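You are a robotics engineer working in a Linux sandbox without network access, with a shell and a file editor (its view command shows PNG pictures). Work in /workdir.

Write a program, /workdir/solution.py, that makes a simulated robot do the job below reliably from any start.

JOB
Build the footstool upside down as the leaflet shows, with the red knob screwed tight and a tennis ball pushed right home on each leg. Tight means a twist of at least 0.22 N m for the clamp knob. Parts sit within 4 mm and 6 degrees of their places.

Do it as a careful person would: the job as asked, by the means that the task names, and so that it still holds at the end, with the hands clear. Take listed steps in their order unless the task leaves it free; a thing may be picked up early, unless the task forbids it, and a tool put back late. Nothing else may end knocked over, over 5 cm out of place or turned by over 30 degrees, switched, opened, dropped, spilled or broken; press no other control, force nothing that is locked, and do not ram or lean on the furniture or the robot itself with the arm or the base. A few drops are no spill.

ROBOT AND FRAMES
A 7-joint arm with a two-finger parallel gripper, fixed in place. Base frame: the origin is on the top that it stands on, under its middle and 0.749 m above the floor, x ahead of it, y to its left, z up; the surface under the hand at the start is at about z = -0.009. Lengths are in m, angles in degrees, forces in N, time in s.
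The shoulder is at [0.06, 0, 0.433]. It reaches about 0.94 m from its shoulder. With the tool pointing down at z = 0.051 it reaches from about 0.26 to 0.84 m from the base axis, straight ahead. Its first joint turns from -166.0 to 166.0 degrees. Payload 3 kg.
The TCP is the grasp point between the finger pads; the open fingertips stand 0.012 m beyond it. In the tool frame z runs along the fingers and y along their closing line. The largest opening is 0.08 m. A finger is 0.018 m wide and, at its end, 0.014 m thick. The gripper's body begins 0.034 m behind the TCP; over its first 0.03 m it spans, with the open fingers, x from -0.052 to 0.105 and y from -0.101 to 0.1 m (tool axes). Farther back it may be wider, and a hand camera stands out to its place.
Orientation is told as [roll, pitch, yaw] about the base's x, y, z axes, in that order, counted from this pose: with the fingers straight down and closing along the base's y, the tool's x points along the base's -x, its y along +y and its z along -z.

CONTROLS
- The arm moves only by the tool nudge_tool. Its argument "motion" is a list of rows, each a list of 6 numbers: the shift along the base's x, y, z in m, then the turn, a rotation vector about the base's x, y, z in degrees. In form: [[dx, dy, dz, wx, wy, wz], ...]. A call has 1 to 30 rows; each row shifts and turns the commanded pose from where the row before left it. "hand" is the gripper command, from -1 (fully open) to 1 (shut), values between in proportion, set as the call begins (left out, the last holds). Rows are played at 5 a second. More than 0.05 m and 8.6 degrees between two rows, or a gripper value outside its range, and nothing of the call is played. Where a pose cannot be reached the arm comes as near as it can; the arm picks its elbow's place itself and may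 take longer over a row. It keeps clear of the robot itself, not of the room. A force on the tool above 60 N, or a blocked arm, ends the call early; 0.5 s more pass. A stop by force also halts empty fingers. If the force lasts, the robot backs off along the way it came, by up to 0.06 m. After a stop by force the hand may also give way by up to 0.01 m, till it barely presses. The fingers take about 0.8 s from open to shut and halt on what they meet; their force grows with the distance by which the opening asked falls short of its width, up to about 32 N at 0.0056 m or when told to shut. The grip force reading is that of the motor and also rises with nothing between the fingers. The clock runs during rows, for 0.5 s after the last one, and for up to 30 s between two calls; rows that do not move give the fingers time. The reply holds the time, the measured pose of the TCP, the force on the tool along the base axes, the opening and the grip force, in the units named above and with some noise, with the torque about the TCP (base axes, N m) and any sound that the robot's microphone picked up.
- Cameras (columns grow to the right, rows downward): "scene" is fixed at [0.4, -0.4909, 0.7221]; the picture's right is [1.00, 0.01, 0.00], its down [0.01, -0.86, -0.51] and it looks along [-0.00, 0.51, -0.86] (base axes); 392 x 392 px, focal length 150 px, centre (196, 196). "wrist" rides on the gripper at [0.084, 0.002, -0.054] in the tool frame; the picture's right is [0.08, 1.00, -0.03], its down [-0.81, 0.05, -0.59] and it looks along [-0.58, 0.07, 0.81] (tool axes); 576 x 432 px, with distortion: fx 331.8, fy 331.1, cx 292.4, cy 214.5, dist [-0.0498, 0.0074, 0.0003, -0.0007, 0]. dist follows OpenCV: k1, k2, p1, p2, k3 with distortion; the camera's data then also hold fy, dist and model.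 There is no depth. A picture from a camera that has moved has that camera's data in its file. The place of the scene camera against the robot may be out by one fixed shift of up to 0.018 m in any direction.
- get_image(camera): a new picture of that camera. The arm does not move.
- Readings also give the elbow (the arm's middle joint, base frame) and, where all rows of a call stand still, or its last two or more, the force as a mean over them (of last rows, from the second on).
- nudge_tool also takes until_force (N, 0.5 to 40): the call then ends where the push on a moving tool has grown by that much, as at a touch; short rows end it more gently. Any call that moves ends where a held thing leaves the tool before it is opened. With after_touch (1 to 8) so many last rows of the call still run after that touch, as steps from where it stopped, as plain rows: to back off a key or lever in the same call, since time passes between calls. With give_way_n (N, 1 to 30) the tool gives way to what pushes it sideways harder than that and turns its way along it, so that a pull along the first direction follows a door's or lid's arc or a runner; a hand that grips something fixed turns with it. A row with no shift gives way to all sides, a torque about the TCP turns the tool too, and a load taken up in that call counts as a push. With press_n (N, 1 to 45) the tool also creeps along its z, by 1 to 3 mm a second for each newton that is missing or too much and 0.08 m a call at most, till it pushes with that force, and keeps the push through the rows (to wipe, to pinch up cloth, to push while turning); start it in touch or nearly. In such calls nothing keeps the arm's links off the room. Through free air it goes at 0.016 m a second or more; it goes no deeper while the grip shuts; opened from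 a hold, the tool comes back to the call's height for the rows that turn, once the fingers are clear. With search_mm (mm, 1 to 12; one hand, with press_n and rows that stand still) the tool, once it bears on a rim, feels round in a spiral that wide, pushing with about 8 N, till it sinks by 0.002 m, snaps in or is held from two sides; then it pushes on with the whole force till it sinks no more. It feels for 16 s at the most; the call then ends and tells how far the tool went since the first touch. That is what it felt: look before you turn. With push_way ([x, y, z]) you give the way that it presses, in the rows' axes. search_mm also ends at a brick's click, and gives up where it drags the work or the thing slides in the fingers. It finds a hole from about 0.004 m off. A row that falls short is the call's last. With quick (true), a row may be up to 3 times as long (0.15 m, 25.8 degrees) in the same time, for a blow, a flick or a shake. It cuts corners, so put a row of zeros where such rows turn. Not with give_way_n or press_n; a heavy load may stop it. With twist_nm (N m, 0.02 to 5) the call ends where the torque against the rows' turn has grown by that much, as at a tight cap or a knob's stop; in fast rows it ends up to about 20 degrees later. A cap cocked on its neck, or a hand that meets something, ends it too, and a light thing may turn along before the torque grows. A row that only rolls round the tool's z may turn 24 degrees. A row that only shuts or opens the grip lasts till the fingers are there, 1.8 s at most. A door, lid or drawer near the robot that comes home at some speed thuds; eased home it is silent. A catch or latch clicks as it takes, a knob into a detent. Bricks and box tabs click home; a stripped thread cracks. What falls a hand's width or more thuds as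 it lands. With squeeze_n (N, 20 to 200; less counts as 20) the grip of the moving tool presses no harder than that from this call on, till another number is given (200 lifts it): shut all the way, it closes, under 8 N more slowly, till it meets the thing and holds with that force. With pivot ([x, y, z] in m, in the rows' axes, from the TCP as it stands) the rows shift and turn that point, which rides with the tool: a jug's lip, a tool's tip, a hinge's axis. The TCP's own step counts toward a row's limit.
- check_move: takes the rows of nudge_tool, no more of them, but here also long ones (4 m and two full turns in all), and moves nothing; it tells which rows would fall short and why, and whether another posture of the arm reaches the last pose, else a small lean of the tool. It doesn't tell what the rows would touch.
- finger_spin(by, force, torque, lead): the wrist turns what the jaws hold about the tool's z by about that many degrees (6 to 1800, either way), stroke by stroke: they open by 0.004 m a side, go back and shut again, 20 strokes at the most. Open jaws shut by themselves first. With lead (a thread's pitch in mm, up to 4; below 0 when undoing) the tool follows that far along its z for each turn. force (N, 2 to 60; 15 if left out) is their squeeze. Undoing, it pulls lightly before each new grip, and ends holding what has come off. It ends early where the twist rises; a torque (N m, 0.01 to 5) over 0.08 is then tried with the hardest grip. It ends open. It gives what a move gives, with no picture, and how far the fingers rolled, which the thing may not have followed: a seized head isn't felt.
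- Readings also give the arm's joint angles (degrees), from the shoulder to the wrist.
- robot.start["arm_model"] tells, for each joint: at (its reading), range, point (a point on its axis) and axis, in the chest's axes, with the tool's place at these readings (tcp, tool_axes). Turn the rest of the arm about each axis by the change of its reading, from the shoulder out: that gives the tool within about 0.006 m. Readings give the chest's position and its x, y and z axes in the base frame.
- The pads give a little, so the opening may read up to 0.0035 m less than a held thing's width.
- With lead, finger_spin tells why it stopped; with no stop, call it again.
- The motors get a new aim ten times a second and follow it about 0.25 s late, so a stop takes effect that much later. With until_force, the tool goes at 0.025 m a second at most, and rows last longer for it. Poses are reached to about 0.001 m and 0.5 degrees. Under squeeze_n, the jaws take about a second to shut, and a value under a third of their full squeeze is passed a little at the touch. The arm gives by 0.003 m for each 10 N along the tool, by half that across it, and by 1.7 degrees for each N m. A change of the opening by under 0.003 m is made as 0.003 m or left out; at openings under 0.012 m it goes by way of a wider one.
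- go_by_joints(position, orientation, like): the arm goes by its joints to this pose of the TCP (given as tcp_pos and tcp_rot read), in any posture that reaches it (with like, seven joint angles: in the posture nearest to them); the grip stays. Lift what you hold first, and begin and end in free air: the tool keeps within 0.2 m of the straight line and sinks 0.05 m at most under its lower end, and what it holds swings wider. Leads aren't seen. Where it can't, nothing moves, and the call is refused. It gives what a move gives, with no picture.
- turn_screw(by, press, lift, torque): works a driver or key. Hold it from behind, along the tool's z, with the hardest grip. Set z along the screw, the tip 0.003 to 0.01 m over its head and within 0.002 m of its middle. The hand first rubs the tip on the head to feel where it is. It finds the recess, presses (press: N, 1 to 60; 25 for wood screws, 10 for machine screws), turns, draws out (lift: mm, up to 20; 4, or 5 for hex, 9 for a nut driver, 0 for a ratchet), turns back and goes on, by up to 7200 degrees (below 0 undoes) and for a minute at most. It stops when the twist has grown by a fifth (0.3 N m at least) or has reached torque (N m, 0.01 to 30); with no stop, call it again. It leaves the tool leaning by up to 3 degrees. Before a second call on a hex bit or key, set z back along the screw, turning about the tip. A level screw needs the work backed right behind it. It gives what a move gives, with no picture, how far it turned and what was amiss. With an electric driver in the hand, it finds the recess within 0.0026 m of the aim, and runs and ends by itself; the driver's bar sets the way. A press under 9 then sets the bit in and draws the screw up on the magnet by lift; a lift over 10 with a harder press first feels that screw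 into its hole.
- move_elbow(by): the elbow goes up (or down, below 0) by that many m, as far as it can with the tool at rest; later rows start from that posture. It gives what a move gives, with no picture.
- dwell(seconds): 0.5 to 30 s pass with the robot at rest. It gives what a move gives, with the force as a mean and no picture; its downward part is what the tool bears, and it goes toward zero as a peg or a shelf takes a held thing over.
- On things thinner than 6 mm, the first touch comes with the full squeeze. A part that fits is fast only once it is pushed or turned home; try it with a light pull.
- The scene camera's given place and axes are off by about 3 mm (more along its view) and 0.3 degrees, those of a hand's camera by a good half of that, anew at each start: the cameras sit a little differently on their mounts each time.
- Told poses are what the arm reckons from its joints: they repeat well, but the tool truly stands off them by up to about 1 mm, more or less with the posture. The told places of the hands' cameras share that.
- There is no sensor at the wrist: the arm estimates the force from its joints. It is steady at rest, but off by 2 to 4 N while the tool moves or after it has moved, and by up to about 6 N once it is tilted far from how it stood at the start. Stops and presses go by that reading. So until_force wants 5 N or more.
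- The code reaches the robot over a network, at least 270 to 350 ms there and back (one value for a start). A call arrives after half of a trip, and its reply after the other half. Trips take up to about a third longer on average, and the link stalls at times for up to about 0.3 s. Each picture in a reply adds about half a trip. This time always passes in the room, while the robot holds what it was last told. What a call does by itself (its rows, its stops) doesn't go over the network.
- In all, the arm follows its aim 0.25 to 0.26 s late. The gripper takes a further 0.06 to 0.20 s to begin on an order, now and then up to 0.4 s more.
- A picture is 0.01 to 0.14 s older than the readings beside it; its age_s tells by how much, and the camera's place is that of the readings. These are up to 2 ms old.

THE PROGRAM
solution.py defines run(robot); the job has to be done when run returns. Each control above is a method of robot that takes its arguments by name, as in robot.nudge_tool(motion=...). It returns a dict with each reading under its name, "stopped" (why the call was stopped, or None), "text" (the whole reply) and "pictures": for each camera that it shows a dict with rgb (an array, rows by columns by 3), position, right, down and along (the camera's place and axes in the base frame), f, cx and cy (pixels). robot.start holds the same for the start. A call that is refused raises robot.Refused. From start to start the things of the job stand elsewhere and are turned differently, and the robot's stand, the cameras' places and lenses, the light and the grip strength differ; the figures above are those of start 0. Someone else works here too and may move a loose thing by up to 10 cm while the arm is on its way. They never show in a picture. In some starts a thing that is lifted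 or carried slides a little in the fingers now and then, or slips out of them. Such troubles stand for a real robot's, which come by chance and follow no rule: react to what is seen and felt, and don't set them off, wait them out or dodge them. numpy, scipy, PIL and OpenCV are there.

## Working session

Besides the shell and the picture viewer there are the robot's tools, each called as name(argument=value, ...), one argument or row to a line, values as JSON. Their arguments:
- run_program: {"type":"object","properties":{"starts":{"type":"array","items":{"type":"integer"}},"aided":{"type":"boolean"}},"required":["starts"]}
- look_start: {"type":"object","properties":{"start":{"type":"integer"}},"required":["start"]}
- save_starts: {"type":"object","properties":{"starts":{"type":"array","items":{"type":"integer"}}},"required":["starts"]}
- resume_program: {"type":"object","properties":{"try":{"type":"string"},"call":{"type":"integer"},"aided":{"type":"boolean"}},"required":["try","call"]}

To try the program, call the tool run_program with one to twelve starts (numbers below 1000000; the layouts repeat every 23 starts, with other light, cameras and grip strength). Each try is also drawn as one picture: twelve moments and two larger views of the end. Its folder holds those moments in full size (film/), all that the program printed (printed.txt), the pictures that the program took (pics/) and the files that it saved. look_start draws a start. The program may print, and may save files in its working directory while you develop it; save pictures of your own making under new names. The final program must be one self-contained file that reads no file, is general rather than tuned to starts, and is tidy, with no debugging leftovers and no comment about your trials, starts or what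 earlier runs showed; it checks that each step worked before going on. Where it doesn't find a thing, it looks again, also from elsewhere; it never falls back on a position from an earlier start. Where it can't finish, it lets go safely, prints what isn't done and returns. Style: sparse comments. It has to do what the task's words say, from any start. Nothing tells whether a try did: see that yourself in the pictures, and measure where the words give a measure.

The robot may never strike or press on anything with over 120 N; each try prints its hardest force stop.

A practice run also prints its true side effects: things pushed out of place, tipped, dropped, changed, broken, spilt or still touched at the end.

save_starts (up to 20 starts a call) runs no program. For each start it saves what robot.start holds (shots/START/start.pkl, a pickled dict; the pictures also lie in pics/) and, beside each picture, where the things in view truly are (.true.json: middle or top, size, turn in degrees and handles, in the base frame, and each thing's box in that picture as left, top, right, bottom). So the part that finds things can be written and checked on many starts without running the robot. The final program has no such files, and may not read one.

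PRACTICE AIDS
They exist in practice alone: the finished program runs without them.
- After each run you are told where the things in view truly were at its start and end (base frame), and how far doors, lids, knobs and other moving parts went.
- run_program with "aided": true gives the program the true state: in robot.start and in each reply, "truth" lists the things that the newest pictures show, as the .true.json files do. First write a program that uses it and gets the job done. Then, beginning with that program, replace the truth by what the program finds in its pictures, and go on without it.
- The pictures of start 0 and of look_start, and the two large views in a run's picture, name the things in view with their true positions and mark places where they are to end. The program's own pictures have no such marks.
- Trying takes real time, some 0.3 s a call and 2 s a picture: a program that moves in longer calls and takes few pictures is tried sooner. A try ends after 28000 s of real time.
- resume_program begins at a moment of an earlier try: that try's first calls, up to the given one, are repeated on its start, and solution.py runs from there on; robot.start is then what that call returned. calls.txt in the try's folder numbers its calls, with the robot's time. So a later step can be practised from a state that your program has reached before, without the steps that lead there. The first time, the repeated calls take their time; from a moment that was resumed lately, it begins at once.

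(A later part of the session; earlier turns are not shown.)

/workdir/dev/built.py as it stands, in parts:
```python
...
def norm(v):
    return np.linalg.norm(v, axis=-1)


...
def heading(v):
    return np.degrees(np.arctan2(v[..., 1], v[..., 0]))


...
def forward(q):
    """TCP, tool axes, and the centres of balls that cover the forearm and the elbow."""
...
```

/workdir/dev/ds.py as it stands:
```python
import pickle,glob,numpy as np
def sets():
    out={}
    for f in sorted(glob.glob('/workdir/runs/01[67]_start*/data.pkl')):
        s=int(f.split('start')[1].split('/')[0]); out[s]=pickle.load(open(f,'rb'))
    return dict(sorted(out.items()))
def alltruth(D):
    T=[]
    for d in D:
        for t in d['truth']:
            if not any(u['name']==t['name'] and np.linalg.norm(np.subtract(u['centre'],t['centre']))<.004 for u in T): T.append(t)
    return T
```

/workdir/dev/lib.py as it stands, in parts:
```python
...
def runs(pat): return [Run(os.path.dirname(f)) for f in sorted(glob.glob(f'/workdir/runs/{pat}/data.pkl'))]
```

```bash
cd /workdir && cat dev/src/1_geometry.py dev/src/2_parts.py dev/src/3_vision.py
```

```text
"""Builds the footstool upside down: four legs, the cross brace, the clamp knob, four tennis balls."""
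from dataclasses import dataclass, field, replace
from functools import cached_property

import cv2
import numpy as np
from scipy.spatial.transform import Rotation

UP = np.array([0.0, 0.0, 1.0])
DOWN = np.diag([-1.0, 1.0, -1.0])


# ---------------------------------------------------------------- geometry

def norm(v):
    return np.linalg.norm(v, axis=-1)


def unit(v):
    return v / np.maximum(norm(v), 1e-12)[..., None]


def dot(a, b):
    return np.sum(a * b, -1)


def apart(a, b):
    """Distance as seen from above."""
    return norm((a - b)[..., :2])


def at_height(p, z):
    return np.array([p[0], p[1], z])


def heading(v):
    return np.degrees(np.arctan2(v[..., 1], v[..., 0]))


def between(a, b):
    return np.degrees(np.arccos(np.clip(dot(a, b), -1, 1)))


def turn(axis, degrees):
    a = np.radians(degrees)
    i, j = (axis + 1) % 3, (axis + 2) % 3
    m = np.zeros(np.shape(a) + (3, 3))
    m[..., axis, axis] = 1
    m[..., i, i] = m[..., j, j] = np.cos(a)
    m[..., j, i] = np.sin(a)
    m[..., i, j] = -np.sin(a)
    return m


def rotation(vector):
    return Rotation.from_rotvec(vector).as_matrix()


def swing(a, b):
    """The shortest rotation that takes direction a to direction b."""
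    return rotation(unit(np.cross(a, b) + [1e-9, 0, 0]) * np.radians(between(a, b)))


def attitude(yaw, pitch):
    """Tool axes for a yaw and a lean about the closing line."""
    return turn(2, yaw) @ turn(1, pitch) @ DOWN


def circle(radius, z=0.0, count=48, start=0.0):
    return turn(2, start + np.arange(count) * 360 / count) @ np.array([radius, 0, z])


def combinations(*axes):
    return [a.ravel() for a in np.meshgrid(*axes, indexing='ij')]
# ---------------------------------------------------------------- the parts, at scale 1, from the middle of their feet

SOCKETS = circle(0.0884, count=4, start=45)
SEAT_RADIUS, SEAT_TOP, SOCKET_FLOOR, SOCKET_RIM, ROD_TOP = 0.13, 0.02, 0.023, 0.053, 0.132
LEG_LENGTH, LEG_SHOULDER = 0.154, 0.082
BRACE_HEIGHT = 0.015
KNOB_HEIGHT = 0.022
BALL_RADIUS, BALL_MIDDLE = 0.0312, 0.0285
TRAY_FLOOR = 0.004
LEAFLET = np.array([0.203, 0.093, 0.256])  # half width, half depth, height; it leans back toward +y


def lathe(*profile):
    return np.vstack([circle(radius, z) for radius, z in profile])


def block(xs, ys, zs):
    return np.stack(combinations(xs, ys, zs), -1)


def brace_pieces():
    section = block([0.01, 0.017], [0], [0.008])
    ring = [np.vstack([section @ turn(2, a + step).T for step in (0, 10, 20)]) for a in range(0, 360, 20)]
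    arm = block([0, 0.075], [-0.0085, 0.0085], [0.0065])
    return ([lathe((0.012, 0.007), (0.012, BRACE_HEIGHT))] + [arm @ turn(2, heading(s)).T for s in SOCKETS]
            + [piece + s for s in SOCKETS for piece in ring])


# Each outline is that of a union of convex pieces. The seat is known by its sockets' flanges.
PIECES = {
    'seat': [circle(0.026, SOCKET_FLOOR) + s for s in SOCKETS],
    'leg': [lathe((0.0118, 0), (0.0118, LEG_SHOULDER)),
            lathe((0.0089, LEG_SHOULDER), (0.0089, 0.1503), (0.0065, LEG_LENGTH))],
    'brace': brace_pieces(),
    'knob': [lathe((0.0164, 0.006), (0.0164, 0.019), (0.013, KNOB_HEIGHT))],
    'ball': [lathe(*[(BALL_RADIUS * np.sin(a), BALL_RADIUS * np.cos(a)) for a in np.linspace(0, np.pi, 25)])],
}
# Mirror-like pieces: they hide what is behind them, but give no outline.
MIRRORS = {
    'seat': [lathe((0.016, SEAT_TOP), (0.016, SOCKET_RIM)) + s for s in SOCKETS]
    + [lathe((0.004, SEAT_TOP), (0.004, ROD_TOP))],
}
# Round-ended rods (from, to, radius) that cover a part as an obstacle.
RODS = {
    'seat': [(s + UP * SEAT_TOP, s + UP * 0.042, 0.018) for s in SOCKETS] + [(UP * SEAT_TOP, UP * 0.128, 0.005)],
    'leg': [(UP * 0.01, UP * 0.144, 0.011)],
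    'brace': [(1.06 * s + UP * 0.006, -1.06 * s + UP * 0.006, 0.011) for s in SOCKETS[:2]],
    'knob': [(UP * 0.012, UP * 0.012, 0.017)],
    'ball': [(UP * 0, UP * 0, 0.032)],
}
MIDDLE = {'seat': SEAT_TOP, 'leg': LEG_LENGTH / 2, 'brace': BRACE_HEIGHT / 2, 'knob': KNOB_HEIGHT / 2, 'ball': 0.0}


@dataclass(eq=False)
class Thing:
    """A part's pose. A ball counts from its centre, with its hole toward -z."""
    kind: str
    p: np.ndarray
    rot: np.ndarray = field(default_factory=lambda: np.eye(3))
    scale: float = 1.0
    support: float = 0.0

    def place(self, points):
        return self.p + self.scale * np.asarray(points) @ self.rot.T

    @property
    def axis(self):
        return self.rot[:, 2]

    @property
    def tilt(self):
        return between(self.axis, UP)

    @property
    def middle(self):
        return self.place(UP * MIDDLE[self.kind])

    def moved(self, rot, shift):
        return replace(self, p=rot @ self.p + shift, rot=rot @ self.rot)

    def varied(self, change):
        return replace(self, p=self.p + change[:3], rot=rotation(change[3:6]) @ self.rot, scale=self.scale + change[6])
# ---------------------------------------------------------------- measuring in pictures

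FINGER = [block([-0.011, 0.011], [-0.001, 0.016], [-0.013, 0.013]),
          np.vstack([block([-0.011, 0.011], [0, 0.017], [0.012]), block([-0.013, 0.013], [0, 0.029], [-0.025, -0.04])])]


class View:
    """A picture of the wrist camera. `mount` corrects the camera's told place and axes; all views share it."""

    def __init__(self, picture, tcp, tool, gap, mount):
        self.rgb = cv2.GaussianBlur(np.asarray(picture['rgb'], np.float32), (0, 0), 0.7)
        self.size = np.array(self.rgb.shape[1::-1])
        self.told_eye = np.array(picture['position'], float)
        axes = np.array([picture['right'], picture['down'], picture['along']], float).T
        self.told_axes = Rotation.from_matrix(axes).as_matrix()
        self.focal = np.array([picture['f'], picture.get('fy', picture['f'])])
        self.centre = np.array([picture['cx'], picture['cy']]) - 0.5
        self.distortion = picture.get('dist', np.zeros(5))
        self.tcp, self.tool, self.mount = tcp, tool, mount
        self.fingers = [tcp + ((f + [0, gap / 2, 0]) * [1, side, 1]) @ tool.T for f in FINGER for side in (-1, 1)]

    @property
    def eye(self):
        return self.told_eye + self.told_axes @ self.mount[:3]

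    def pixels(self, points, change=0.0):
        mount = self.mount + change
        c = ((points - self.told_eye) @ self.told_axes - mount[:3]) @ rotation(mount[3:])
        depth = np.maximum(c[..., 2], 0.01)
        x, y = c[..., 0] / depth, c[..., 1] / depth
        k1, k2, p1, p2, k3 = self.distortion
        r = np.minimum(x * x + y * y, 2.0)
        gain = 1 + r * (k1 + r * (k2 + r * k3)) + 2 * (p1 * y + p2 * x)
        return np.stack([x * gain + p2 * r, y * gain + p1 * r], -1) * self.focal + self.centre

    def mask(self, pieces, margin=0):
        mask = np.zeros(self.rgb.shape[:2], np.uint8)
        for piece in pieces:
            cv2.fillConvexPoly(mask, cv2.convexHull(np.round(self.pixels(piece)).astype(np.int32)), 1)
        return cv2.dilate(mask, np.ones((2 * margin + 1,) * 2, np.uint8)) > 0

    @cached_property
    def blind(self):
        blind = self.mask(self.fingers, 4)
        blind[:3] = blind[-3:] = blind[:, :3] = blind[:, -3:] = True
        return blind

    @cached_property
    def cues(self):
        """For each kind a picture that is higher by about 1 or more on such a thing than around it."""
        light = np.log(self.rgb + 10)
        r, g, b = np.moveaxis(light, -1, 0)
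        metal = (light.min(-1) - 0.6 * light.max(-1)) / 0.25
        return {'ball': (g - b - 1.5 * np.maximum(r - g, 0) - 1.5 * np.maximum(g - r - 0.15, 0)) / 0.35,
                'knob': (r - g - 0.5 * np.abs(g - b)) / 0.3,
                'leg': -light.max(-1) / 0.5,
                'leaflet': np.minimum(light.min(-1) - light.max(-1), -0.15) / 0.2,
                'brace': metal, 'seat': metal}

    def nearest(self, image, uv):
        i = np.clip(np.round(uv), 0, self.size - 1).astype(int)
        return image[i[..., 1], i[..., 0]]

    def outline(self, thing, others=()):
        """Points on the thing's unhidden outline, and their outward normals in the picture."""
        pieces = [thing.place(piece) for piece in PIECES[thing.kind]]
        points, normals = [], []
        for piece in pieces:
            uv = self.pixels(piece)
            order = cv2.convexHull(uv.astype(np.float32), returnPoints=False)[:, 0]
            order = np.append(order, order[0])
            sides = np.diff(uv[order], axis=0)
            run = np.append(0, np.cumsum(norm(sides)))
            stations = np.arange(min(1.5, run[-1] / 2), run[-1], 3.0)
            points.append(np.stack([np.interp(stations, run, c) for c in piece[order].T], -1))
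            normals.append(unit(sides[np.searchsorted(run, stations) - 1])[:, ::-1] * [1, -1])
        points, normals = np.vstack(points), np.vstack(normals)
        screens = [t.place(piece) for t in others if t.kind != 'seat' for piece in PIECES.get(t.kind, ())]
        screens += [t.place(piece) for t in (thing, *others) for piece in MIRRORS.get(t.kind, ())]
        uv = self.pixels(points)
        hidden = self.nearest(self.mask(pieces), uv + 2 * normals) | self.nearest(self.blind | self.mask(screens, 2), uv)
        return points[~hidden], normals[~hidden]

    def edges(self, kind, uv, normals, reach):
        """For each point, how far along its normal an edge of that kind of thing lies (NaN: nowhere)."""
        steps = np.arange(-reach - 3, reach + 3.1, 0.5)
        where = (uv[:, None] + steps[:, None] * normals[:, None]).astype(np.float32)
        colour, cue = (cv2.remap(image, where, None, cv2.INTER_CUBIC, borderMode=cv2.BORDER_REPLICATE)
                       for image in (self.rgb, self.cues[kind]))
        slope = norm(colour[:, 7:-5] - colour[:, 5:-7])
        total = np.cumsum(cue, 1)
        fall = (total[:, 5:-7] - total[:, :-12] - total[:, 11:-1] + total[:, 6:-6]) / 5
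        before, here, after = slope[:, :-2], slope[:, 1:-1], slope[:, 2:]
        steps, fall = steps[7:-7], fall[:, 1:-1]
        merit = np.sqrt(here) * np.minimum(fall, 1.5) * np.exp(-(steps / reach) ** 2)
        merit *= (here >= before) & (here > after) & (here > 3) & (fall > 0.2)
        peak = steps + 0.25 * (after - before) / np.maximum(2 * here - before - after, 1e-6)
        return np.where(merit.max(1) > 0, peak[np.arange(len(uv)), merit.argmax(1)], np.nan)


def leeway(across=0.02, height=0.0, lean=0.0, yaw=0.0, scale=0.0):
    return np.array([across, across, height, *np.radians([lean, lean, yaw]), scale])


def fit(guess, views, freedom, others=(), reach=0.006, calibrate=False):
    """Moves the guess till its outline lies on the pictures' edges; `support` is the share of it that does."""
    spread = np.append(freedom, calibrate * np.array([0.002, 0.002, 0.003, 0.003, 0.003, 0.003]))
    free = np.diag(spread)[spread > 0]
    x = np.zeros(len(free))
    support = 0.0
    for narrowing in (1, 1, 0.6, 0.35, 0.2, 0):
        thing = guess.varied(x @ free)
        matches, wanted = [], 0
        for view in views:
            points, normals = view.outline(thing, others)
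            if len(points) < 8:
                continue
            uv = view.pixels(points, (x @ free)[7:])
            width = np.clip(round(narrowing * reach * view.focal[0] / norm(thing.middle - view.eye)), 3, 30)
            offsets = view.edges(thing.kind, uv, normals, width)
            ok = np.isfinite(offsets)
            local = (points[ok] - thing.p) @ thing.rot / thing.scale
            matches.append((view, local, normals[ok], dot(uv, normals)[ok] + offsets[ok], np.full(ok.sum(), width / 4)))
            wanted += len(points)
        if sum(len(match[1]) for match in matches) < 10:
            return replace(guess, support=0.0)

        def misses(x):
            change = x @ free
            trial = guess.varied(change)
            return np.concatenate([dot(view.pixels(trial.place(local), change[7:]), normals) - goal
                                   for view, local, normals, goal, _ in matches])

        tolerance = np.concatenate([match[4] for match in matches])
        miss = misses(x)
        slopes = np.stack([misses(x + 1e-3 * e) - miss for e in np.eye(len(x))], -1) / 1e-3
        for _ in range(6):
            weighted = slopes.T * 0.25 / (1 + (miss / tolerance) ** 2)
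            step = np.linalg.solve(weighted @ slopes + np.eye(len(x)), -weighted @ miss - x)
            x, miss = x + step, miss + slopes @ step
        support = np.sum(np.abs(miss) < 1.3) / wanted
    views[0].mount += (x @ free)[7:]
    return replace(guess.varied(x @ free), support=support)
```

```bash
cd /workdir && cat dev/src/4_search.py dev/debug.py dev/lib.py
```

```text
# ---------------------------------------------------------------- finding things

GRID = 0.004


def contrast(kind, views, places, probes):
    """Mean cue step from the inner to the outer probe points round each place, over the views that show them."""
    total, count = np.zeros(len(places)), np.zeros(len(places))
    for view in views:
        shown = ~view.nearest(view.blind, view.pixels(places))
        if not shown.any():
            continue
        here = places[shown, None]
        inner, outer = (view.pixels(here + offsets) for offsets in probes(unit(here - view.eye)))
        valid = ~(view.nearest(view.blind, inner) | view.nearest(view.blind, outer))
        step = view.nearest(view.cues[kind], inner) - view.nearest(view.cues[kind], outer)
        total[shown] += np.mean(np.clip(step, -1, 1) * valid, 1)
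        count[shown] += np.mean(valid, 1)
    return total / (count + 0.06 * len(views))


def flat_probes(inner, outer):
    return lambda sight: (circle(inner, count=8), circle(outer, count=8))


def round_probes(inner, outer):
    def probes(sight):
        side = unit(np.cross(sight, [1.0, 0.0, 0.0]))
        ring = circle(1, count=10)
        ring = ring[:, :1] * side + ring[:, 1:2] * np.cross(sight, side)
        return inner * ring, outer * ring
    return probes


def rod_probes(axis):
    def probes(sight):
        side = unit(np.cross(sight, axis))
        stations = np.linspace(-0.045, 0.07, 6)[:, None] * axis
        beyond = stations[-1] + 0.018 * np.cross(side, sight)
        return (np.vstack([stations, stations, stations[-1], stations[-1]]),
                np.concatenate([stations + 0.017 * side, stations - 0.017 * side, beyond, beyond], 1))
    return probes


def patch(centre, radius, z, step=GRID):
    steps = np.arange(-radius, radius + step / 2, step)
    return block(centre[0] + steps, centre[1] + steps, [z]), len(steps)


def peaks(score, places, spacing, count, least):
    score, found = score.copy(), []
    while len(found) < count and score.max() > least:
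        found.append(score.argmax())
        score[apart(places, places[found[-1]]) < spacing] = -1
    return found


def candidates(kind, views, centre, radius, floor, scale):
    """Likely poses of upright things of a kind that stand at about that height, best first."""
    height, probes = {'seat': (SOCKET_FLOOR, flat_probes(0.02, 0.034)),
                      'brace': (0.008, flat_probes(0.0135, 0.023)),
                      'leg': (LEG_LENGTH / 2, rod_probes(UP)),
                      'knob': (0.015, round_probes(0.008, 0.024)),
                      'ball': (BALL_MIDDLE, round_probes(0.022, 0.038))}[kind]
    places, side = patch(centre, radius, floor + height * scale)
    score = contrast(kind, views, places, probes)
    yaw = np.zeros(len(places))
    if kind in ('seat', 'brace'):
        yaws = np.arange(0, 90, 3)
        shifts = np.round(-scale * SOCKETS @ turn(2, -yaws) / GRID).astype(int)[..., :2]
        corners = np.array([[np.roll(score.reshape(side, side), s, (0, 1)).ravel() for s in four] for four in shifts])
        squares = (corners.min(1) + corners.mean(1)) / 2
        score, yaw = squares.max(0), yaws[squares.argmax(0)]
    feet = places if kind == 'ball' else places - UP * height * scale
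    return [Thing(kind, feet[i], turn(2, yaw[i]), scale, score[i]) for i in peaks(score, places, 0.024, 14, 0.3)]


def find_leaflet(views, seat, balls):
    """The leaflet faces the balls and the seat; it is known by its colourless paper against the table."""
    edge = np.vstack([block(np.linspace(-0.8, 0.8, 8), [-1], [0]), block([-0.8, 0, 0.8], [1], [0]),
                      block([-1, 1], [-0.7, 0, 0.7], [0]), block([-1, 1], [-0.5], [0.3]), block([-1, 1], [0], [0.6])])
    rims = edge * LEAFLET + np.array([-0.015, 0.02])[:, None, None] * np.trunc(edge)

    def best(centre, radius, step, yaw):
        rot = turn(2, yaw)
        places = patch(centre, radius, seat.p[2], step)[0]
        to_seat, to_balls = (seat.p - places) @ rot, (balls - places) @ rot
        places = places[(to_seat[:, 1] < -0.12) & (to_balls[:, 1] < -0.12) & (np.abs(to_balls[:, 0]) < 0.15)]
        if not len(places):
            return Thing('leaflet', centre)
        score = contrast('leaflet', views, places, lambda sight: rims @ rot.T)
        return Thing('leaflet', places[score.argmax()], rot, support=score.max())

    rough = max((best(balls, 0.4, 0.014, yaw) for yaw in range(0, 360, 6)), key=lambda t: t.support)
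    yaws = heading(rough.rot[:, 0]) + np.arange(-6, 7, 2)
    return max((best(rough.p, 0.02, 0.005, yaw) for yaw in yaws), key=lambda t: t.support)


SURE = {'seat': 0.8, 'leg': 0.55, 'brace': 0.7, 'knob': 0.75, 'ball': 0.7}
COLOUR = {'leg': -8.8, 'knob': 1.2, 'ball': 1.4}


def coloured(thing, views):
    """Share of the thing's middle, over all views, that has the colour of its kind."""
    if thing.kind not in COLOUR:
        return 1.0
    a, b, radius = RODS[thing.kind][0]
    points = thing.place(np.linspace(a, b, 12) + circle(radius / 3, count=12))
    hits = []
    for view in views:
        uv = view.pixels(points)
        hits += list(view.nearest(view.cues[thing.kind], uv[~view.nearest(view.blind, uv)]) > COLOUR[thing.kind])
    return np.mean(hits) if hits else 0.0


def detect(kind, views, centre, radius, table, scale, known=()):
    """The things of a kind round that place, other than the known ones, surest first."""
    freedom = leeway(height=0.002, yaw=5 * (kind == 'brace'))
    guesses = candidates(kind, views, centre, radius, table + 0.75 * TRAY_FLOOR, scale)
    fits = [fit(guess, views, freedom, known) for guess in guesses if coloured(guess, views) > 0.5]
    found = []
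    for thing in sorted(fits, key=lambda t: -t.support):
        taken = any(distance(thing.middle) < 0.008 for other in (*known, *found) for distance in solids(other))
        if thing.support > SURE[kind] and coloured(thing, views) > 0.6 and not taken:
            found.append(thing)
    return found
"""dev only: wraps the built program with logging"""
import pickle,traceback,time,numpy as np
def wrap(B,robot,main=None):
    np.set_printoptions(precision=1,suppress=True,linewidth=200)
    f=open('log.txt','w'); state=dict(truth=robot.start.get('truth',[]),n=0); views=[]
    def log(*a): print(*a,file=f,flush=True)
    def short(v):
        if isinstance(v,list) and v and isinstance(v[0],list): return f'{len(v)}x{np.sum(v,0)*[1e3,1e3,1e3,1,1,1]}'
        return np.round(v,3).tolist()
    class R:
        Refused=robot.Refused; start=robot.start
        def __getattr__(s,name):
            def call(**k):
                r=getattr(robot,name)(**k); state['n']+=1
                if 'truth' in r: state['truth']=r['truth']
                if name!='get_image':
                    ex={a:b for a,b in r.items() if a not in ('t','tcp_pos','tcp_rot','wrist_force','wrist_torque','finger_gap','grasp_force','stopped','text','pictures','truth','joint angles','elbow','chest position','chest axes','arm_model') and 'allow' not in a and 'stopped' not in a and 'mean' not in a}
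                    arg=np.round(k['like']).astype(int) if 'like' in k else ' '.join(f'{a[:5]}={short(b)}' for a,b in k.items() if a!='push_way')
                    log(f"  #{state['n']} {name[:5]}",arg,'->',f"t{r['t']:.0f}",np.array(r['tcp_pos'])*1e3,np.array(r['tcp_rot']),'F',np.array(r['wrist_force']),'Tz',r['wrist_torque'][2],'gap',round(r['finger_gap']*1e3,1),(r['stopped'] or '')[:70],ex or '')
                return r
            return call
    def kind(t): return t['name'].split()[-1]
    def true(th):
        T=[t for t in state['truth'] if kind(t)==th.kind]
        if not T: return 'no truth'
        mid=th.place([0,0,.066]) if th.kind=='seat' else th.middle+(th.kind=='ball')*.0013*th.axis
        t=min(T,key=lambda t:np.linalg.norm(t['centre']-mid)); e=(mid-t['centre'])*1e3
        return f"err {e} tool {e@job.arm.tool} tilt {th.tilt:.1f}/{t['tilt']} yaw {B.heading(th.rot[:,0]):.1f}/{t['yaw']}"
    def desc(t): return f"{t.kind} {t.p*1e3} s{t.support:.2f} {true(t)}"
    def hook(cls,name,after=None,before=None):
        old=getattr(cls,name)
        def new(s,*a,**k):
            if before: before(s,*a)
            r=old(s,*a,**k)
            if after: after(s,r,*a)
            return r
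        setattr(cls,name,new)
    old=B.View.__init__
    def vinit(s,picture,tcp,tool,gap,mount):
        old(s,picture,tcp,tool,gap,mount); s.n=state['n']; s.i=len(views)
        views.append(dict(n=s.n,args=({k:v for k,v in picture.items() if k!='rgb'},tcp,tool,gap),truth=state['truth'],held=job.held.__dict__.copy() if state.get('job') and job.held else None))
        log(f'  #{s.n} view {s.i}')
    B.View.__init__=vinit
    stocks=[]
    def stock(s,r,V,c,rad,*a):
        stocks.append(dict(views=[v.i for v in V],centre=c,radius=rad,seat=s.seat.__dict__.copy(),done=list(s.done)))
        for t in r: log(' FOUND',desc(t))
    hook(B.Job,'take_stock',stock)
    hook(B.Job,'calibrate',lambda s,r,*a:log(' CAL',desc(r),f'k {r.scale:.3f}',s.arm.mount*1e3))
    hook(B.Job,'measure_held',lambda s,r,*a:log(' HELD',desc(s.in_hand()),'rel',s.held.p*1e3))
    hook(B.Job,'track_seat',lambda s,r,*a:log(' SEAT',desc(s.seat)))
    hook(B.Job,'let_go',None,lambda s,*a:log(' LETGO',desc(s.in_hand())))
    hook(B.Job,'insert',None,lambda s,*a:log('STEP',*a,f'cpu {time.process_time():.0f}'))
    def pr(*a): log('PRINT',*a)
    B.print=pr
    job=B.Job(R()); state['job']=1; job.log=log; job.state=state; job.desc=desc
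    try: (main or B.Job.build)(job)
    except Exception as e: log(traceback.format_exc()); print('CRASH',repr(e))
    log('END',job.done)
    pickle.dump(dict(views=views,stocks=stocks,mount=job.arm.mount,seat=job.seat and job.seat.__dict__,leaflet=job.leaflet and job.leaflet.__dict__),open('data.pkl','wb'))
import glob,os
_src=''.join(open(f).read()+'\n\n' for f in sorted(glob.glob('/workdir/dev/src/*.py')))
open('/workdir/dev/built.py','w').write(_src.rstrip()+'\n')
from built import *
from ds import *
np.set_printoptions(precision=2,suppress=True,linewidth=200)
def mkview(d,mount):
    st=d['state']; return View(d['pic'],np.array(st['tcp_pos']),Rotation.from_euler('xyz',st['tcp_rot'],degrees=True).as_matrix()@DOWN,st['finger_gap'],mount)
def truethings(T):
    k=[t for t in T if 'seat' in t['name']]; k=k[0]['size'][0]/.26 if k else 1
    out=[]
    for t in T:
        n=t['name'].split()[-1]
        if n=='tray': continue
        p=np.array([*t['centre'][:2],t['foot_top_z'][0]])
        if n=='ball': p[2]=t['foot_top_z'][1]-BALL_RADIUS*k
        out.append(Thing(n,p,turn(2,t['yaw']),k if n!='leaflet' else t['size'][0]/.405))
    return out
def overlay(v,things,others=(),s=3,crop=True,size=None):
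    im=cv2.resize(np.clip(v.rgb,0,255).astype('u1')[...,::-1],None,fx=s,fy=s,interpolation=cv2.INTER_CUBIC); U=[]
    for t in things:
        P,N=v.outline(t,[o for o in others if o is not t])
        if not len(P): continue
        uv=v.pixels(P); o=v.edges(t.kind,uv,N,3); U.append(uv)
        for a,b in zip((uv+.5)*s-.5,o): cv2.circle(im,tuple(np.round(a).astype(int)),1,(0,255,0) if abs(b)<1.3 else (255,0,255),-1)
    if crop and U:
        U=np.vstack(U)*s; c=(U.min(0)+U.max(0))/2; w=int((U.max(0)-U.min(0)).max()+60); im=cv2.getRectSubPix(im,(w,w),tuple(np.round(c)))
    return cv2.resize(im,size,interpolation=cv2.INTER_AREA) if size else im
def sheet(ims,cols,f='/workdir/tmp/a.png'):
    ims=list(ims)
    while len(ims)%cols: ims.append(ims[0]*0)
    cv2.imwrite(f,np.vstack([np.hstack(ims[i:i+cols]) for i in range(0,len(ims),cols)]))
class Run:
    def __init__(s,d):
        s.dir=d if d.startswith('/') else '/workdir/runs/'+d; s.name=s.dir.split('/')[-1]; s.D=pickle.load(open(s.dir+'/data.pkl','rb'))
        s.files=sorted(glob.glob(s.dir+'/pics/*_wrist.png'),key=lambda f:int(f.split('/')[-1].split('_')[0])); s.V=s.D['views']; s.seat=Thing(**s.D['seat']); s.k=s.seat.scale
        s.leaflet=s.D['leaflet'] and Thing(**s.D['leaflet'])
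    def view(s,i):
        p,*a=s.V[i]['args']; return View(dict(p,rgb=cv2.imread(s.files[i])[...,::-1]),*a,s.D['mount'].copy())
    def truth(s,i,kind=None): return [t for t in s.V[i]['truth'] if kind is None or t['name'].split()[-1]==kind]
    def at(s,n): return min(range(len(s.V)),key=lambda i:abs(s.V[i]['n']-n))
def runs(pat): return [Run(os.path.dirname(f)) for f in sorted(glob.glob(f'/workdir/runs/{pat}/data.pkl'))]
```

```bash
cd /workdir && for s in 0 1 3 5 8 12 18 21; do echo "== $s"; grep -E "PRINT|END" runs/019_start$s/log.txt | cut -c1-200 | head -8; done
```

```text
== 0
PRINT leg: the leg cannot be gripped where it is
PRINT leg: the leg cannot be gripped where it is
END [('leg', 0)]
== 1
PRINT leg: the leg cannot be gripped where it is
PRINT leg: the leg cannot be gripped where it is
END []
== 3
END []
== 5
PRINT leg: the leg cannot be gripped where it is
PRINT leg: the leg cannot be gripped where it is
END [('leg', 0)]
== 8
PRINT leg: the leg cannot be gripped where it is
PRINT leg: the leg cannot be gripped where it is
END []
== 12
PRINT knob: the fingers missed the knob
PRINT knob: the seat was not where it had been
END [('leg', 0), ('leg', 1), ('leg', 2), ('leg', 3), ('brace', 0), ('knob', 0), ('ball', 0), ('ball', 1), ('ball', 2), ('ball', 3)]
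== 18
PRINT leg: the leg did not go in
PRINT leg: the leg did not go in
PRINT leg: the leg did not go in
END [('leg', 0), ('leg', 1)]
== 21
PRINT leg: the leg is no longer there
PRINT leg: the leg is no longer there
END [('leg', 0), ('leg', 1)]
```

```bash
cd /workdir && tail -22 runs/019_start3/log.txt | cut -c1-220; for s in 5 8 21; do echo == $s; grep -B2 -iE "force on|blocked|above 60" runs/019_start$s/log.txt | cut -c1-220 | head; done; ls runs/019_start3 runs/019_start3/film
```

```text
  #26 go_by [ 41  34   0 108   0  38  15] -> t42 [471.7 -44.3 276.2] [-31.8  33.  -54.4] F [ 1.2 -0.9  1.7] Tz 0.03 gap 73.9 the force on the tool passed its limit at 75 N (the readings are from  {'stops so far': '1, the
Traceback (most recent call last):
  File "/workdir/dev/debug.py", line 57, in wrap
    try: (main or B.Job.build)(job)
         ~~~~~~~~~~~~~~~~~~~~~^^^^^
  File "solution.py", line 981, in build
    self.survey()
    ~~~~~~~~~~~^^
  File "solution.py", line 773, in survey
    self.gauge(views)
    ~~~~~~~~~~^^^^^^^
  File "solution.py", line 791, in gauge
    self.above(self.seat.place(UP * (ROD_TOP + 0.03)), 0.04, WIDE, self.table)
    ~~~~~~~~~~^^^^^^^^^^^^^^^^^^^^^^^^^^^^^^^^^^^^^^^^^^^^^^^^^^^^^^^^^^^^^^^^
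  File "solution.py", line 785, in above
    self.travel(q[cost.argmin()])
    ~~~~~~~~~~~^^^^^^^^^^^^^^^^^^
  File "solution.py", line 702, in travel
    raise Setback(f'the arm was {stopped}')
<run_path>.Setback: the arm was the force on the tool passed its limit at 75 N (the readings are from after the stop); the commanded pose is now the measured one

END []
== 5
  #34 nudge motio=1x[0. 0. 0. 0. 0. 0.] hand=1.0 squee=200 -> t67 [303.5 277.2 206.8] [ 0.  -0.1 64.6] F [-0.5  1.4 -0.8] Tz 0.09 gap 0.0  
  #35 nudge motio=3x[  8.9  -1.5 -49.5   0.1  -0.   -0. ] -> t68 [311.7 275.4 157.1] [ 0.   0.  64.7] F [-0.1  1.5  1.7] Tz 0.17 gap 0.0  
  #36 nudge motio=22x[  0.   0. -22.   0.   0.   0.] until=6 -> t72 [312.6 276.  146.4] [ 0.  -0.2 64.6] F [-0.1  1.3 -0.2] Tz 0.08 gap 0.0 stopped in row 13: the force on the tool passed its limit at 60 N (the {'stops s
--
 HELD leg [275.7 364.7  60.6] s0.66 err [-1.  -0.6  0.4] tool [-1.1  0.4 -0.4] tilt 0.3/2 yaw 84.6/-160.0 rel [ -4.4   1.2 137.3]
 SEAT seat [307.1 278.1  -2.4] s1.00 err [ 1.1 -0.9 -0. ] tool [0.9 1.1 0. ] tilt 0.0/0 yaw 64.7/-116.0
  #57 nudge motio=15x[  0.    0.  -43.2   0.    0.    0. ] until=8 -> t117 [276.6 364.4 185.7] [  -0.7    1.6 -170.4] F [-0.8  1.1 -1.1] Tz 0.16 gap 18.5 stopped in row 6: the force on the tool changed by as much as was 
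== 8
  #34 nudge motio=1x[0. 0. 0. 0. 0. 0.] hand=1.0 squee=200 -> t65 [ 200.4 -346.8  206.6] [ 0.2 -0.2 72.3] F [ 0.5  0.4 -1.4] Tz -0.15 gap 0.0  
  #35 nudge motio=3x[  7.7  -4.3 -50.2  -0.    0.1   0. ] -> t66 [ 208.3 -351.1  156.3] [ 0.2 -0.2 72.2] F [0.4 3.2 0.3] Tz -0.05 gap 0.0  
  #36 nudge motio=22x[  0.   0. -22.   0.   0.   0.] until=6 -> t70 [ 208.5 -350.9  144.1] [ 0.1 -0.2 72.2] F [1.1 3.4 0.3] Tz -0.18 gap 0.0 stopped in row 15: the force on the tool passed its limit at 60 N (the {'stops 
== 21
  #34 nudge motio=1x[0. 0. 0. 0. 0. 0.] hand=1.0 squee=200 -> t64 [508.1 501.9 195.7] [ 0.1  0.  -0.2] F [-0.9 -1.3  0.1] Tz 0.02 gap 0.0  
  #35 nudge motio=3x[ -0.2  -6.1 -46.8  -0.   -0.1   0.1] -> t65 [507.7 496.3 149.2] [ 0.1  0.  -0.2] F [ 0.2 -1.5  1.2] Tz 0.06 gap 0.0  
  #36 nudge motio=22x[  0.   0. -22.   0.   0.   0.] until=6 -> t69 [508.1 496.3 137.6] [ 0.1  0.  -0.2] F [-1.4 -1.5  0.6] Tz -0.04 gap 0.0 stopped in row 15: the force on the tool changed by as much as was ask 
--
 SEAT seat [508.  502.2  -8. ] s1.00 err [ 1.  -0.8 -0.2] tool [ 1.2 -0.3  0.2] tilt 0.0/0 yaw -0.2/180.0
  #81 nudge motio=1x[ 0.1 -0.3  0.   0.  -0.  -0. ] -> t149 [444.7 565.9 188.6] [ -0.2  -0.3 124.7] F [-1.4 -0.9 -1.6] Tz -0.08 gap 18.4  
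  #82 nudge motio=15x[  0.    0.  -42.4   0.    0.    0. ] until=8 -> t154 [445.3 565.8 150.1] [ -0.2  -0.3 124.7] F [-1.4 -2.4  1.4] Tz -0.01 gap 18.4 stopped in row 15: the force on the tool changed by as much as was a
runs/019_start3:
calls.txt
data.pkl
film
film.png
log.txt
pics
printed.txt
solution.py

runs/019_start3/film:
00_0s.png
01_6s.png
02_6s.png
03_13s.png
04_13s.png
05_20s.png
06_20s.png
07_25s.png
08_25s.png
09_42s.png
10_42s.png
11_43s.png
```

```bash
cd /workdir && grep -E "CAL|#2[3-6]" runs/019_start3/log.txt | cut -c1-260; for s in 0 1 5 8 12 18 21; do echo == $s; grep CAL runs/019_start$s/log.txt | tail -4 | sed -n '1p;2p;4p' | sed 's/tool \[[^]]*\]//' | cut -c1-200; done; cd dev; python3 -c "
from lib import *
import json
for r in runs('019*'):
    T=[t for v in r.V for t in v['truth'] if 'leaflet' in t['name']]
    print(r.name, r.leaflet.p, heading(r.leaflet.rot[:,0]), r.leaflet.support, T[0]['centre'],T[0]['yaw'],T[0]['size'])
"
```

```text
  #23 view 11
  #24 go_by [-85 -15   0 115   0 115   0] -> t29 [  90.  -342.4  554.7] [ -0.1  34.9 -85. ] F [ 3.  -0.5  2.5] Tz 0.16 gap 79.9  
  #25 view 12
 CAL seat [537.2 418.6  -5.2] s1.00 no truth k 0.955 [-0.1  0.5 -0.6 -1.4  0.9  1.3]
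 CAL seat [536.9 418.3  -5. ] s1.00 no truth k 0.954 [-0.1  0.4 -0.5 -1.2  0.9  1.4]
  #26 go_by [ 41  34   0 108   0  38  15] -> t42 [471.7 -44.3 276.2] [-31.8  33.  -54.4] F [ 1.2 -0.9  1.7] Tz 0.03 gap 73.9 the force on the tool passed its limit at 75 N (the readings are from  {'stops so far': '1, the hardest at 75 N'}
== 0
 CAL seat [ 323.8 -103.3   -9.5] s1.00 no truth k 0.978 [ 0.2 -0.1  1.8 -0.4  1.4  0.4]
 CAL seat [ 324.  -103.4   -9.9] s1.00 err [ 0.  -0.4 -0.2]  tilt 0.0/0 yaw 12.5/-167.0 k 0.980 [-0.5  0.5  2.   0.1  2.3  0.8]
 CAL seat [ 324.  -103.4   -9.1] s1.00 err [ 0.  -0.4  0.6]  tilt 0.0/0 yaw 12.5/-167.0 k 0.979 [-0.5  1.1  1.5  0.9  2.3  0.9]
== 1
 CAL seat [315.2 120.4  -5.9] s1.00 no truth k 1.041 [-1.4  0.1  0.   0.5 -3.1 -0.2]
 CAL seat [313.9 120.1  -2.8] s1.00 err [-0.1  0.1 -0.5]  tilt 0.0/0 yaw 72.5/-108.0 k 1.036 [-0.9  0.4  0.5  3.2 -3.5 -0.8]
 CAL seat [314.  120.1  -2. ] s1.00 err [-0.   0.1  0.3]  tilt 0.0/0 yaw 72.5/-108.0 k 1.036 [-0.9  0.9 -0.2  3.8 -3.5 -0.8]
== 5
 CAL seat [303.7 276.9   1.3] s1.00 no truth k 1.025 [ 2.9  1.   0.7 -0.4  2.8  4.1]
 CAL seat [306.6 278.8  -3.5] s1.00 err [ 0.6 -0.2 -1.1]  tilt 0.0/0 yaw 64.7/-116.0 k 1.037 [-0.7  2.4  0.5 -2.   6.5  6.6]
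 CAL seat [306.6 278.8  -2.4] s1.00 err [ 0.6 -0.2 -0. ]  tilt 0.0/0 yaw 64.8/-116.0 k 1.037 [-0.8  3.2 -0.2 -1.   6.6  6.4]
== 8
 CAL seat [ 201.  -346.     3.3] s1.00 no truth k 1.012 [-0.   0.6  1.1 -1.1  0.3 -2.4]
 CAL seat [ 202.5 -348.9   -2.1] s0.99 err [-0.5 -0.9  0.3]  tilt 0.0/0 yaw 72.3/72.0 k 1.021 [ 0.2  2.6  0.9 -2.1 -0.2 -3.1]
 CAL seat [ 202.5 -348.9   -2.7] s0.99 err [-0.5 -0.9 -0.3]  tilt 0.0/0 yaw 72.4/72.0 k 1.021 [ 0.2  2.2  1.3 -2.7 -0.2 -3.3]
== 12
 CAL seat [543.2 384.2  -1.4] s0.99 no truth k 1.034 [ 1.6 -0.2  0.7  0.1  3.5 -2. ]
 CAL seat [543.7 385.2  -2.5] s1.00 err [ 0.7 -1.8  0.8]  tilt 0.0/0 yaw 85.3/85.0 k 1.035 [ 1.   0.6  0.8  0.6  4.6 -3. ]
 CAL seat [543.7 385.2  -2.8] s0.99 err [ 0.7 -1.8  0.5]  tilt 0.0/0 yaw 85.2/85.0 k 1.035 [ 1.   0.4  1.   0.4  4.6 -3. ]
== 18
 CAL seat [499.2  47.9  -5.7] s1.00 no truth k 1.019 [ 1.1  0.5 -1.3 -1.7 -3.  -1.4]
 CAL seat [500.4  48.1  -8.1] s1.00 err [0.4 1.1 0.1]  tilt 0.0/0 yaw 81.8/172.0 k 1.018 [ 2.2  1.8 -1.1 -1.  -4.3 -1.6]
 CAL seat [500.4  48.1  -8.1] s1.00 err [0.4 1.1 0.1]  tilt 0.0/0 yaw 81.8/172.0 k 1.018 [ 2.2  1.8 -1.1 -1.  -4.3 -1.6]
== 21
 CAL seat [508.3 502.4  -7.5] s1.00 no truth k 1.015 [ 0.7 -0.2 -1.5  0.3  2.6  0.6]
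 CAL seat [508.1 502.2  -8.3] s1.00 err [ 1.1 -0.8 -0.4]  tilt 0.0/0 yaw -0.1/180.0 k 1.012 [-2.3  0.4 -1.2  1.7  6.2  0. ]
 CAL seat [508.1 502.2  -8. ] s1.00 err [ 1.1 -0.8 -0.2]  tilt 0.0/0 yaw -0.1/180.0 k 1.012 [-2.3  0.5 -1.4  1.8  6.2  0. ]
019_start0 [ 0.69 -0.03 -0.01] -131.99999999999997 0.7002261232343957 [0.701, -0.032, 0.118] -132.0 [0.402, 0.184, 0.254]
019_start1 [ 0.56  0.39 -0.01] -92.00000000000001 0.6221239334829715 [0.569, 0.393, 0.125] -93.0 [0.404, 0.185, 0.255]
019_start12 [ 0.53  0.02 -0.  ] 128.0 0.7278896940891569 [0.545, 0.02, 0.124] 128.0 [0.401, 0.184, 0.253]
019_start18 [ 0.29  0.62 -0.01] 46.0 0.3871790833753263 [0.886, 0.109, 0.114] -134.0 [0.39, 0.179, 0.246]
019_start21 [ 0.59  0.13 -0.01] 142.0 0.7523421440549698 [0.589, 0.14, 0.115] 141.0 [0.388, 0.178, 0.245]Traceback (most recent call last):
  File "<string>", line 6, in <module>
    print(r.name, r.leaflet.p, heading(r.leaflet.rot[:,0]), r.leaflet.support, T[0]['centre'],T[0]['yaw'],T[0]['size'])
                                                                               ~^^^
IndexError: list index out of range
```

View /workdir/runs/019_start3/film/10_42s.png

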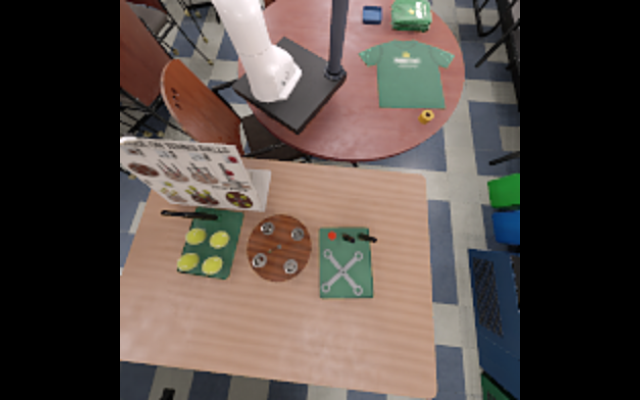

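```bash
cd /workdir && tail -2 runs/019_start3/calls.txt | cut -c1-600; cd dev; python3 -c "
from lib import *
import re
# planned vs reached posture for all go_by_joints calls
a=np.array([-85,-15,0,115,0,115,0.]);b=np.array([41,34,0,108,0,38,15.])
s=np.linspace(0,1,11)[:,None]; P=forward(a+s*(b-a))[0]; print(P); L=P[0]+s*(P[-1]-P[0]); print(norm(P-L))
"; cd ..; grep -A14 -m3 "STEP leg 2" runs/019_start21/log.txt | cut -c1-200 | head -40
```

```text
25 29.7 s get_image
26 42.4 s go_by_joints
[[ 0.09 -0.34  0.55]
 [ 0.18 -0.37  0.52]
 [ 0.27 -0.37  0.49]
 [ 0.37 -0.34  0.45]
 [ 0.47 -0.28  0.42]
 [ 0.55 -0.2   0.38]
 [ 0.61 -0.09  0.34]
 [ 0.64  0.03  0.3 ]
 [ 0.64  0.16  0.27]
 [ 0.61  0.29  0.23]
 [ 0.54  0.42  0.19]]
[0.   0.11 0.2  0.27 0.31 0.33 0.32 0.28 0.22 0.12 0.  ]
STEP leg 2 cpu 22
  #86 nudge motio=1x[0. 0. 0. 0. 0. 0.] hand=-1.0 squee=200 -> t159 [445.2 565.1 237.1] [ -0.2  -0.3 124.7] F [ 0.  -0.3 -0.8] Tz -0.01 gap 79.6  
  #87 go_by [ 15  26   0 105   0  48 -30] -> t162 [681.1 173.3 279. ] [-0.3  0.  45.1] F [ 0.6 -0.4  1.1] Tz 0.01 gap 79.6  
  #88 view 32
  #89 go_by [  14   43    0   77    0   60 -121] -> t167 [774.6 183.7 278.9] [ -0.1  -0.1 134.9] F [-1.4 -0.3  0.7] Tz 0.06 gap 79.6  
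  #90 view 33
  #91 go_by [   8   41    0   61    0   78 -112] -> t170 [803.4 107.4 408.1] [  0.    0.1 120. ] F [-2.1 -0.5 -0.5] Tz -0.1 gap 79.6  
  #92 view 34
  #93 go_by [ 15   4   0 117   0  59 -15] -> t174 [604.7 143.1 407.8] [-0.1 -0.2 29.9] F [-1.1  0.9 -0.5] Tz -0.04 gap 79.6  
  #94 view 35
  #95 go_by [ 30  31   0  79   0  71 105] -> t179 [672.1 358.  408.8] [ -0.3   0.  -74.7] F [-1.3 -0.6 -0.4] Tz -0.02 gap 79.6  
  #96 view 36
PRINT leg: the leg is no longer there
  #97 nudge motio=3x[ 0.  0. 50.  0.  0.  0.] -> t182 [672.2 357.5 458.5] [ -0.2   0.  -75.2] F [-0.4 -1.4 -0.3] Tz -0.14 gap 79.6  
STEP leg 2 cpu 24
  #98 go_by [ 30  32   0  96   0  52 105] -> t184 [648.5 334.4 278.6] [ -0.1   0.  -75.1] F [-2.2 -0.9 -0.1] Tz -0.08 gap 79.6  
  #99 view 37
  #100 go_by [ 24  21   0 115   0  45   9] -> t188 [612.9 247.3 279.1] [ 0.   0.  14.9] F [-1.7 -0.3 -1.1] Tz 0.03 gap 79.6  
  #101 view 38
  #102 go_by [ 29   0   0 122   0  58  29] -> t191 [532.  260.3 408. ] [ 0.  -0.1  0.3] F [ 0.4 -1.4  1.9] Tz -0.15 gap 79.6  
  #103 view 39
  #104 go_by [ 12  17   0  99   0  64 -78] -> t196 [686.9 130.2 408.7] [ 0.2  0.  90.2] F [-2.7 -0.4 -0.1] Tz -0.17 gap 79.6  
  #105 view 40
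  #106 go_by [  25   32    0   75    1   62 -185] -> t200 [738.5 324.8 427.7] [   0.1   10.1 -149.9] F [-0.4  0.3 -0.3] Tz -0.07 gap 79.6  
  #107 view 41
PRINT leg: the leg is no longer there
  #108 nudge motio=3x[ 0.  0. 50.  0.  0.  0.] -> t203 [738.6 324.6 478.1] [   0.1   10.1 -150. ] F [-0.8 -1.  -1.3] Tz 0.02 gap 79.6  
END [('leg', 0), ('leg', 1)]
```

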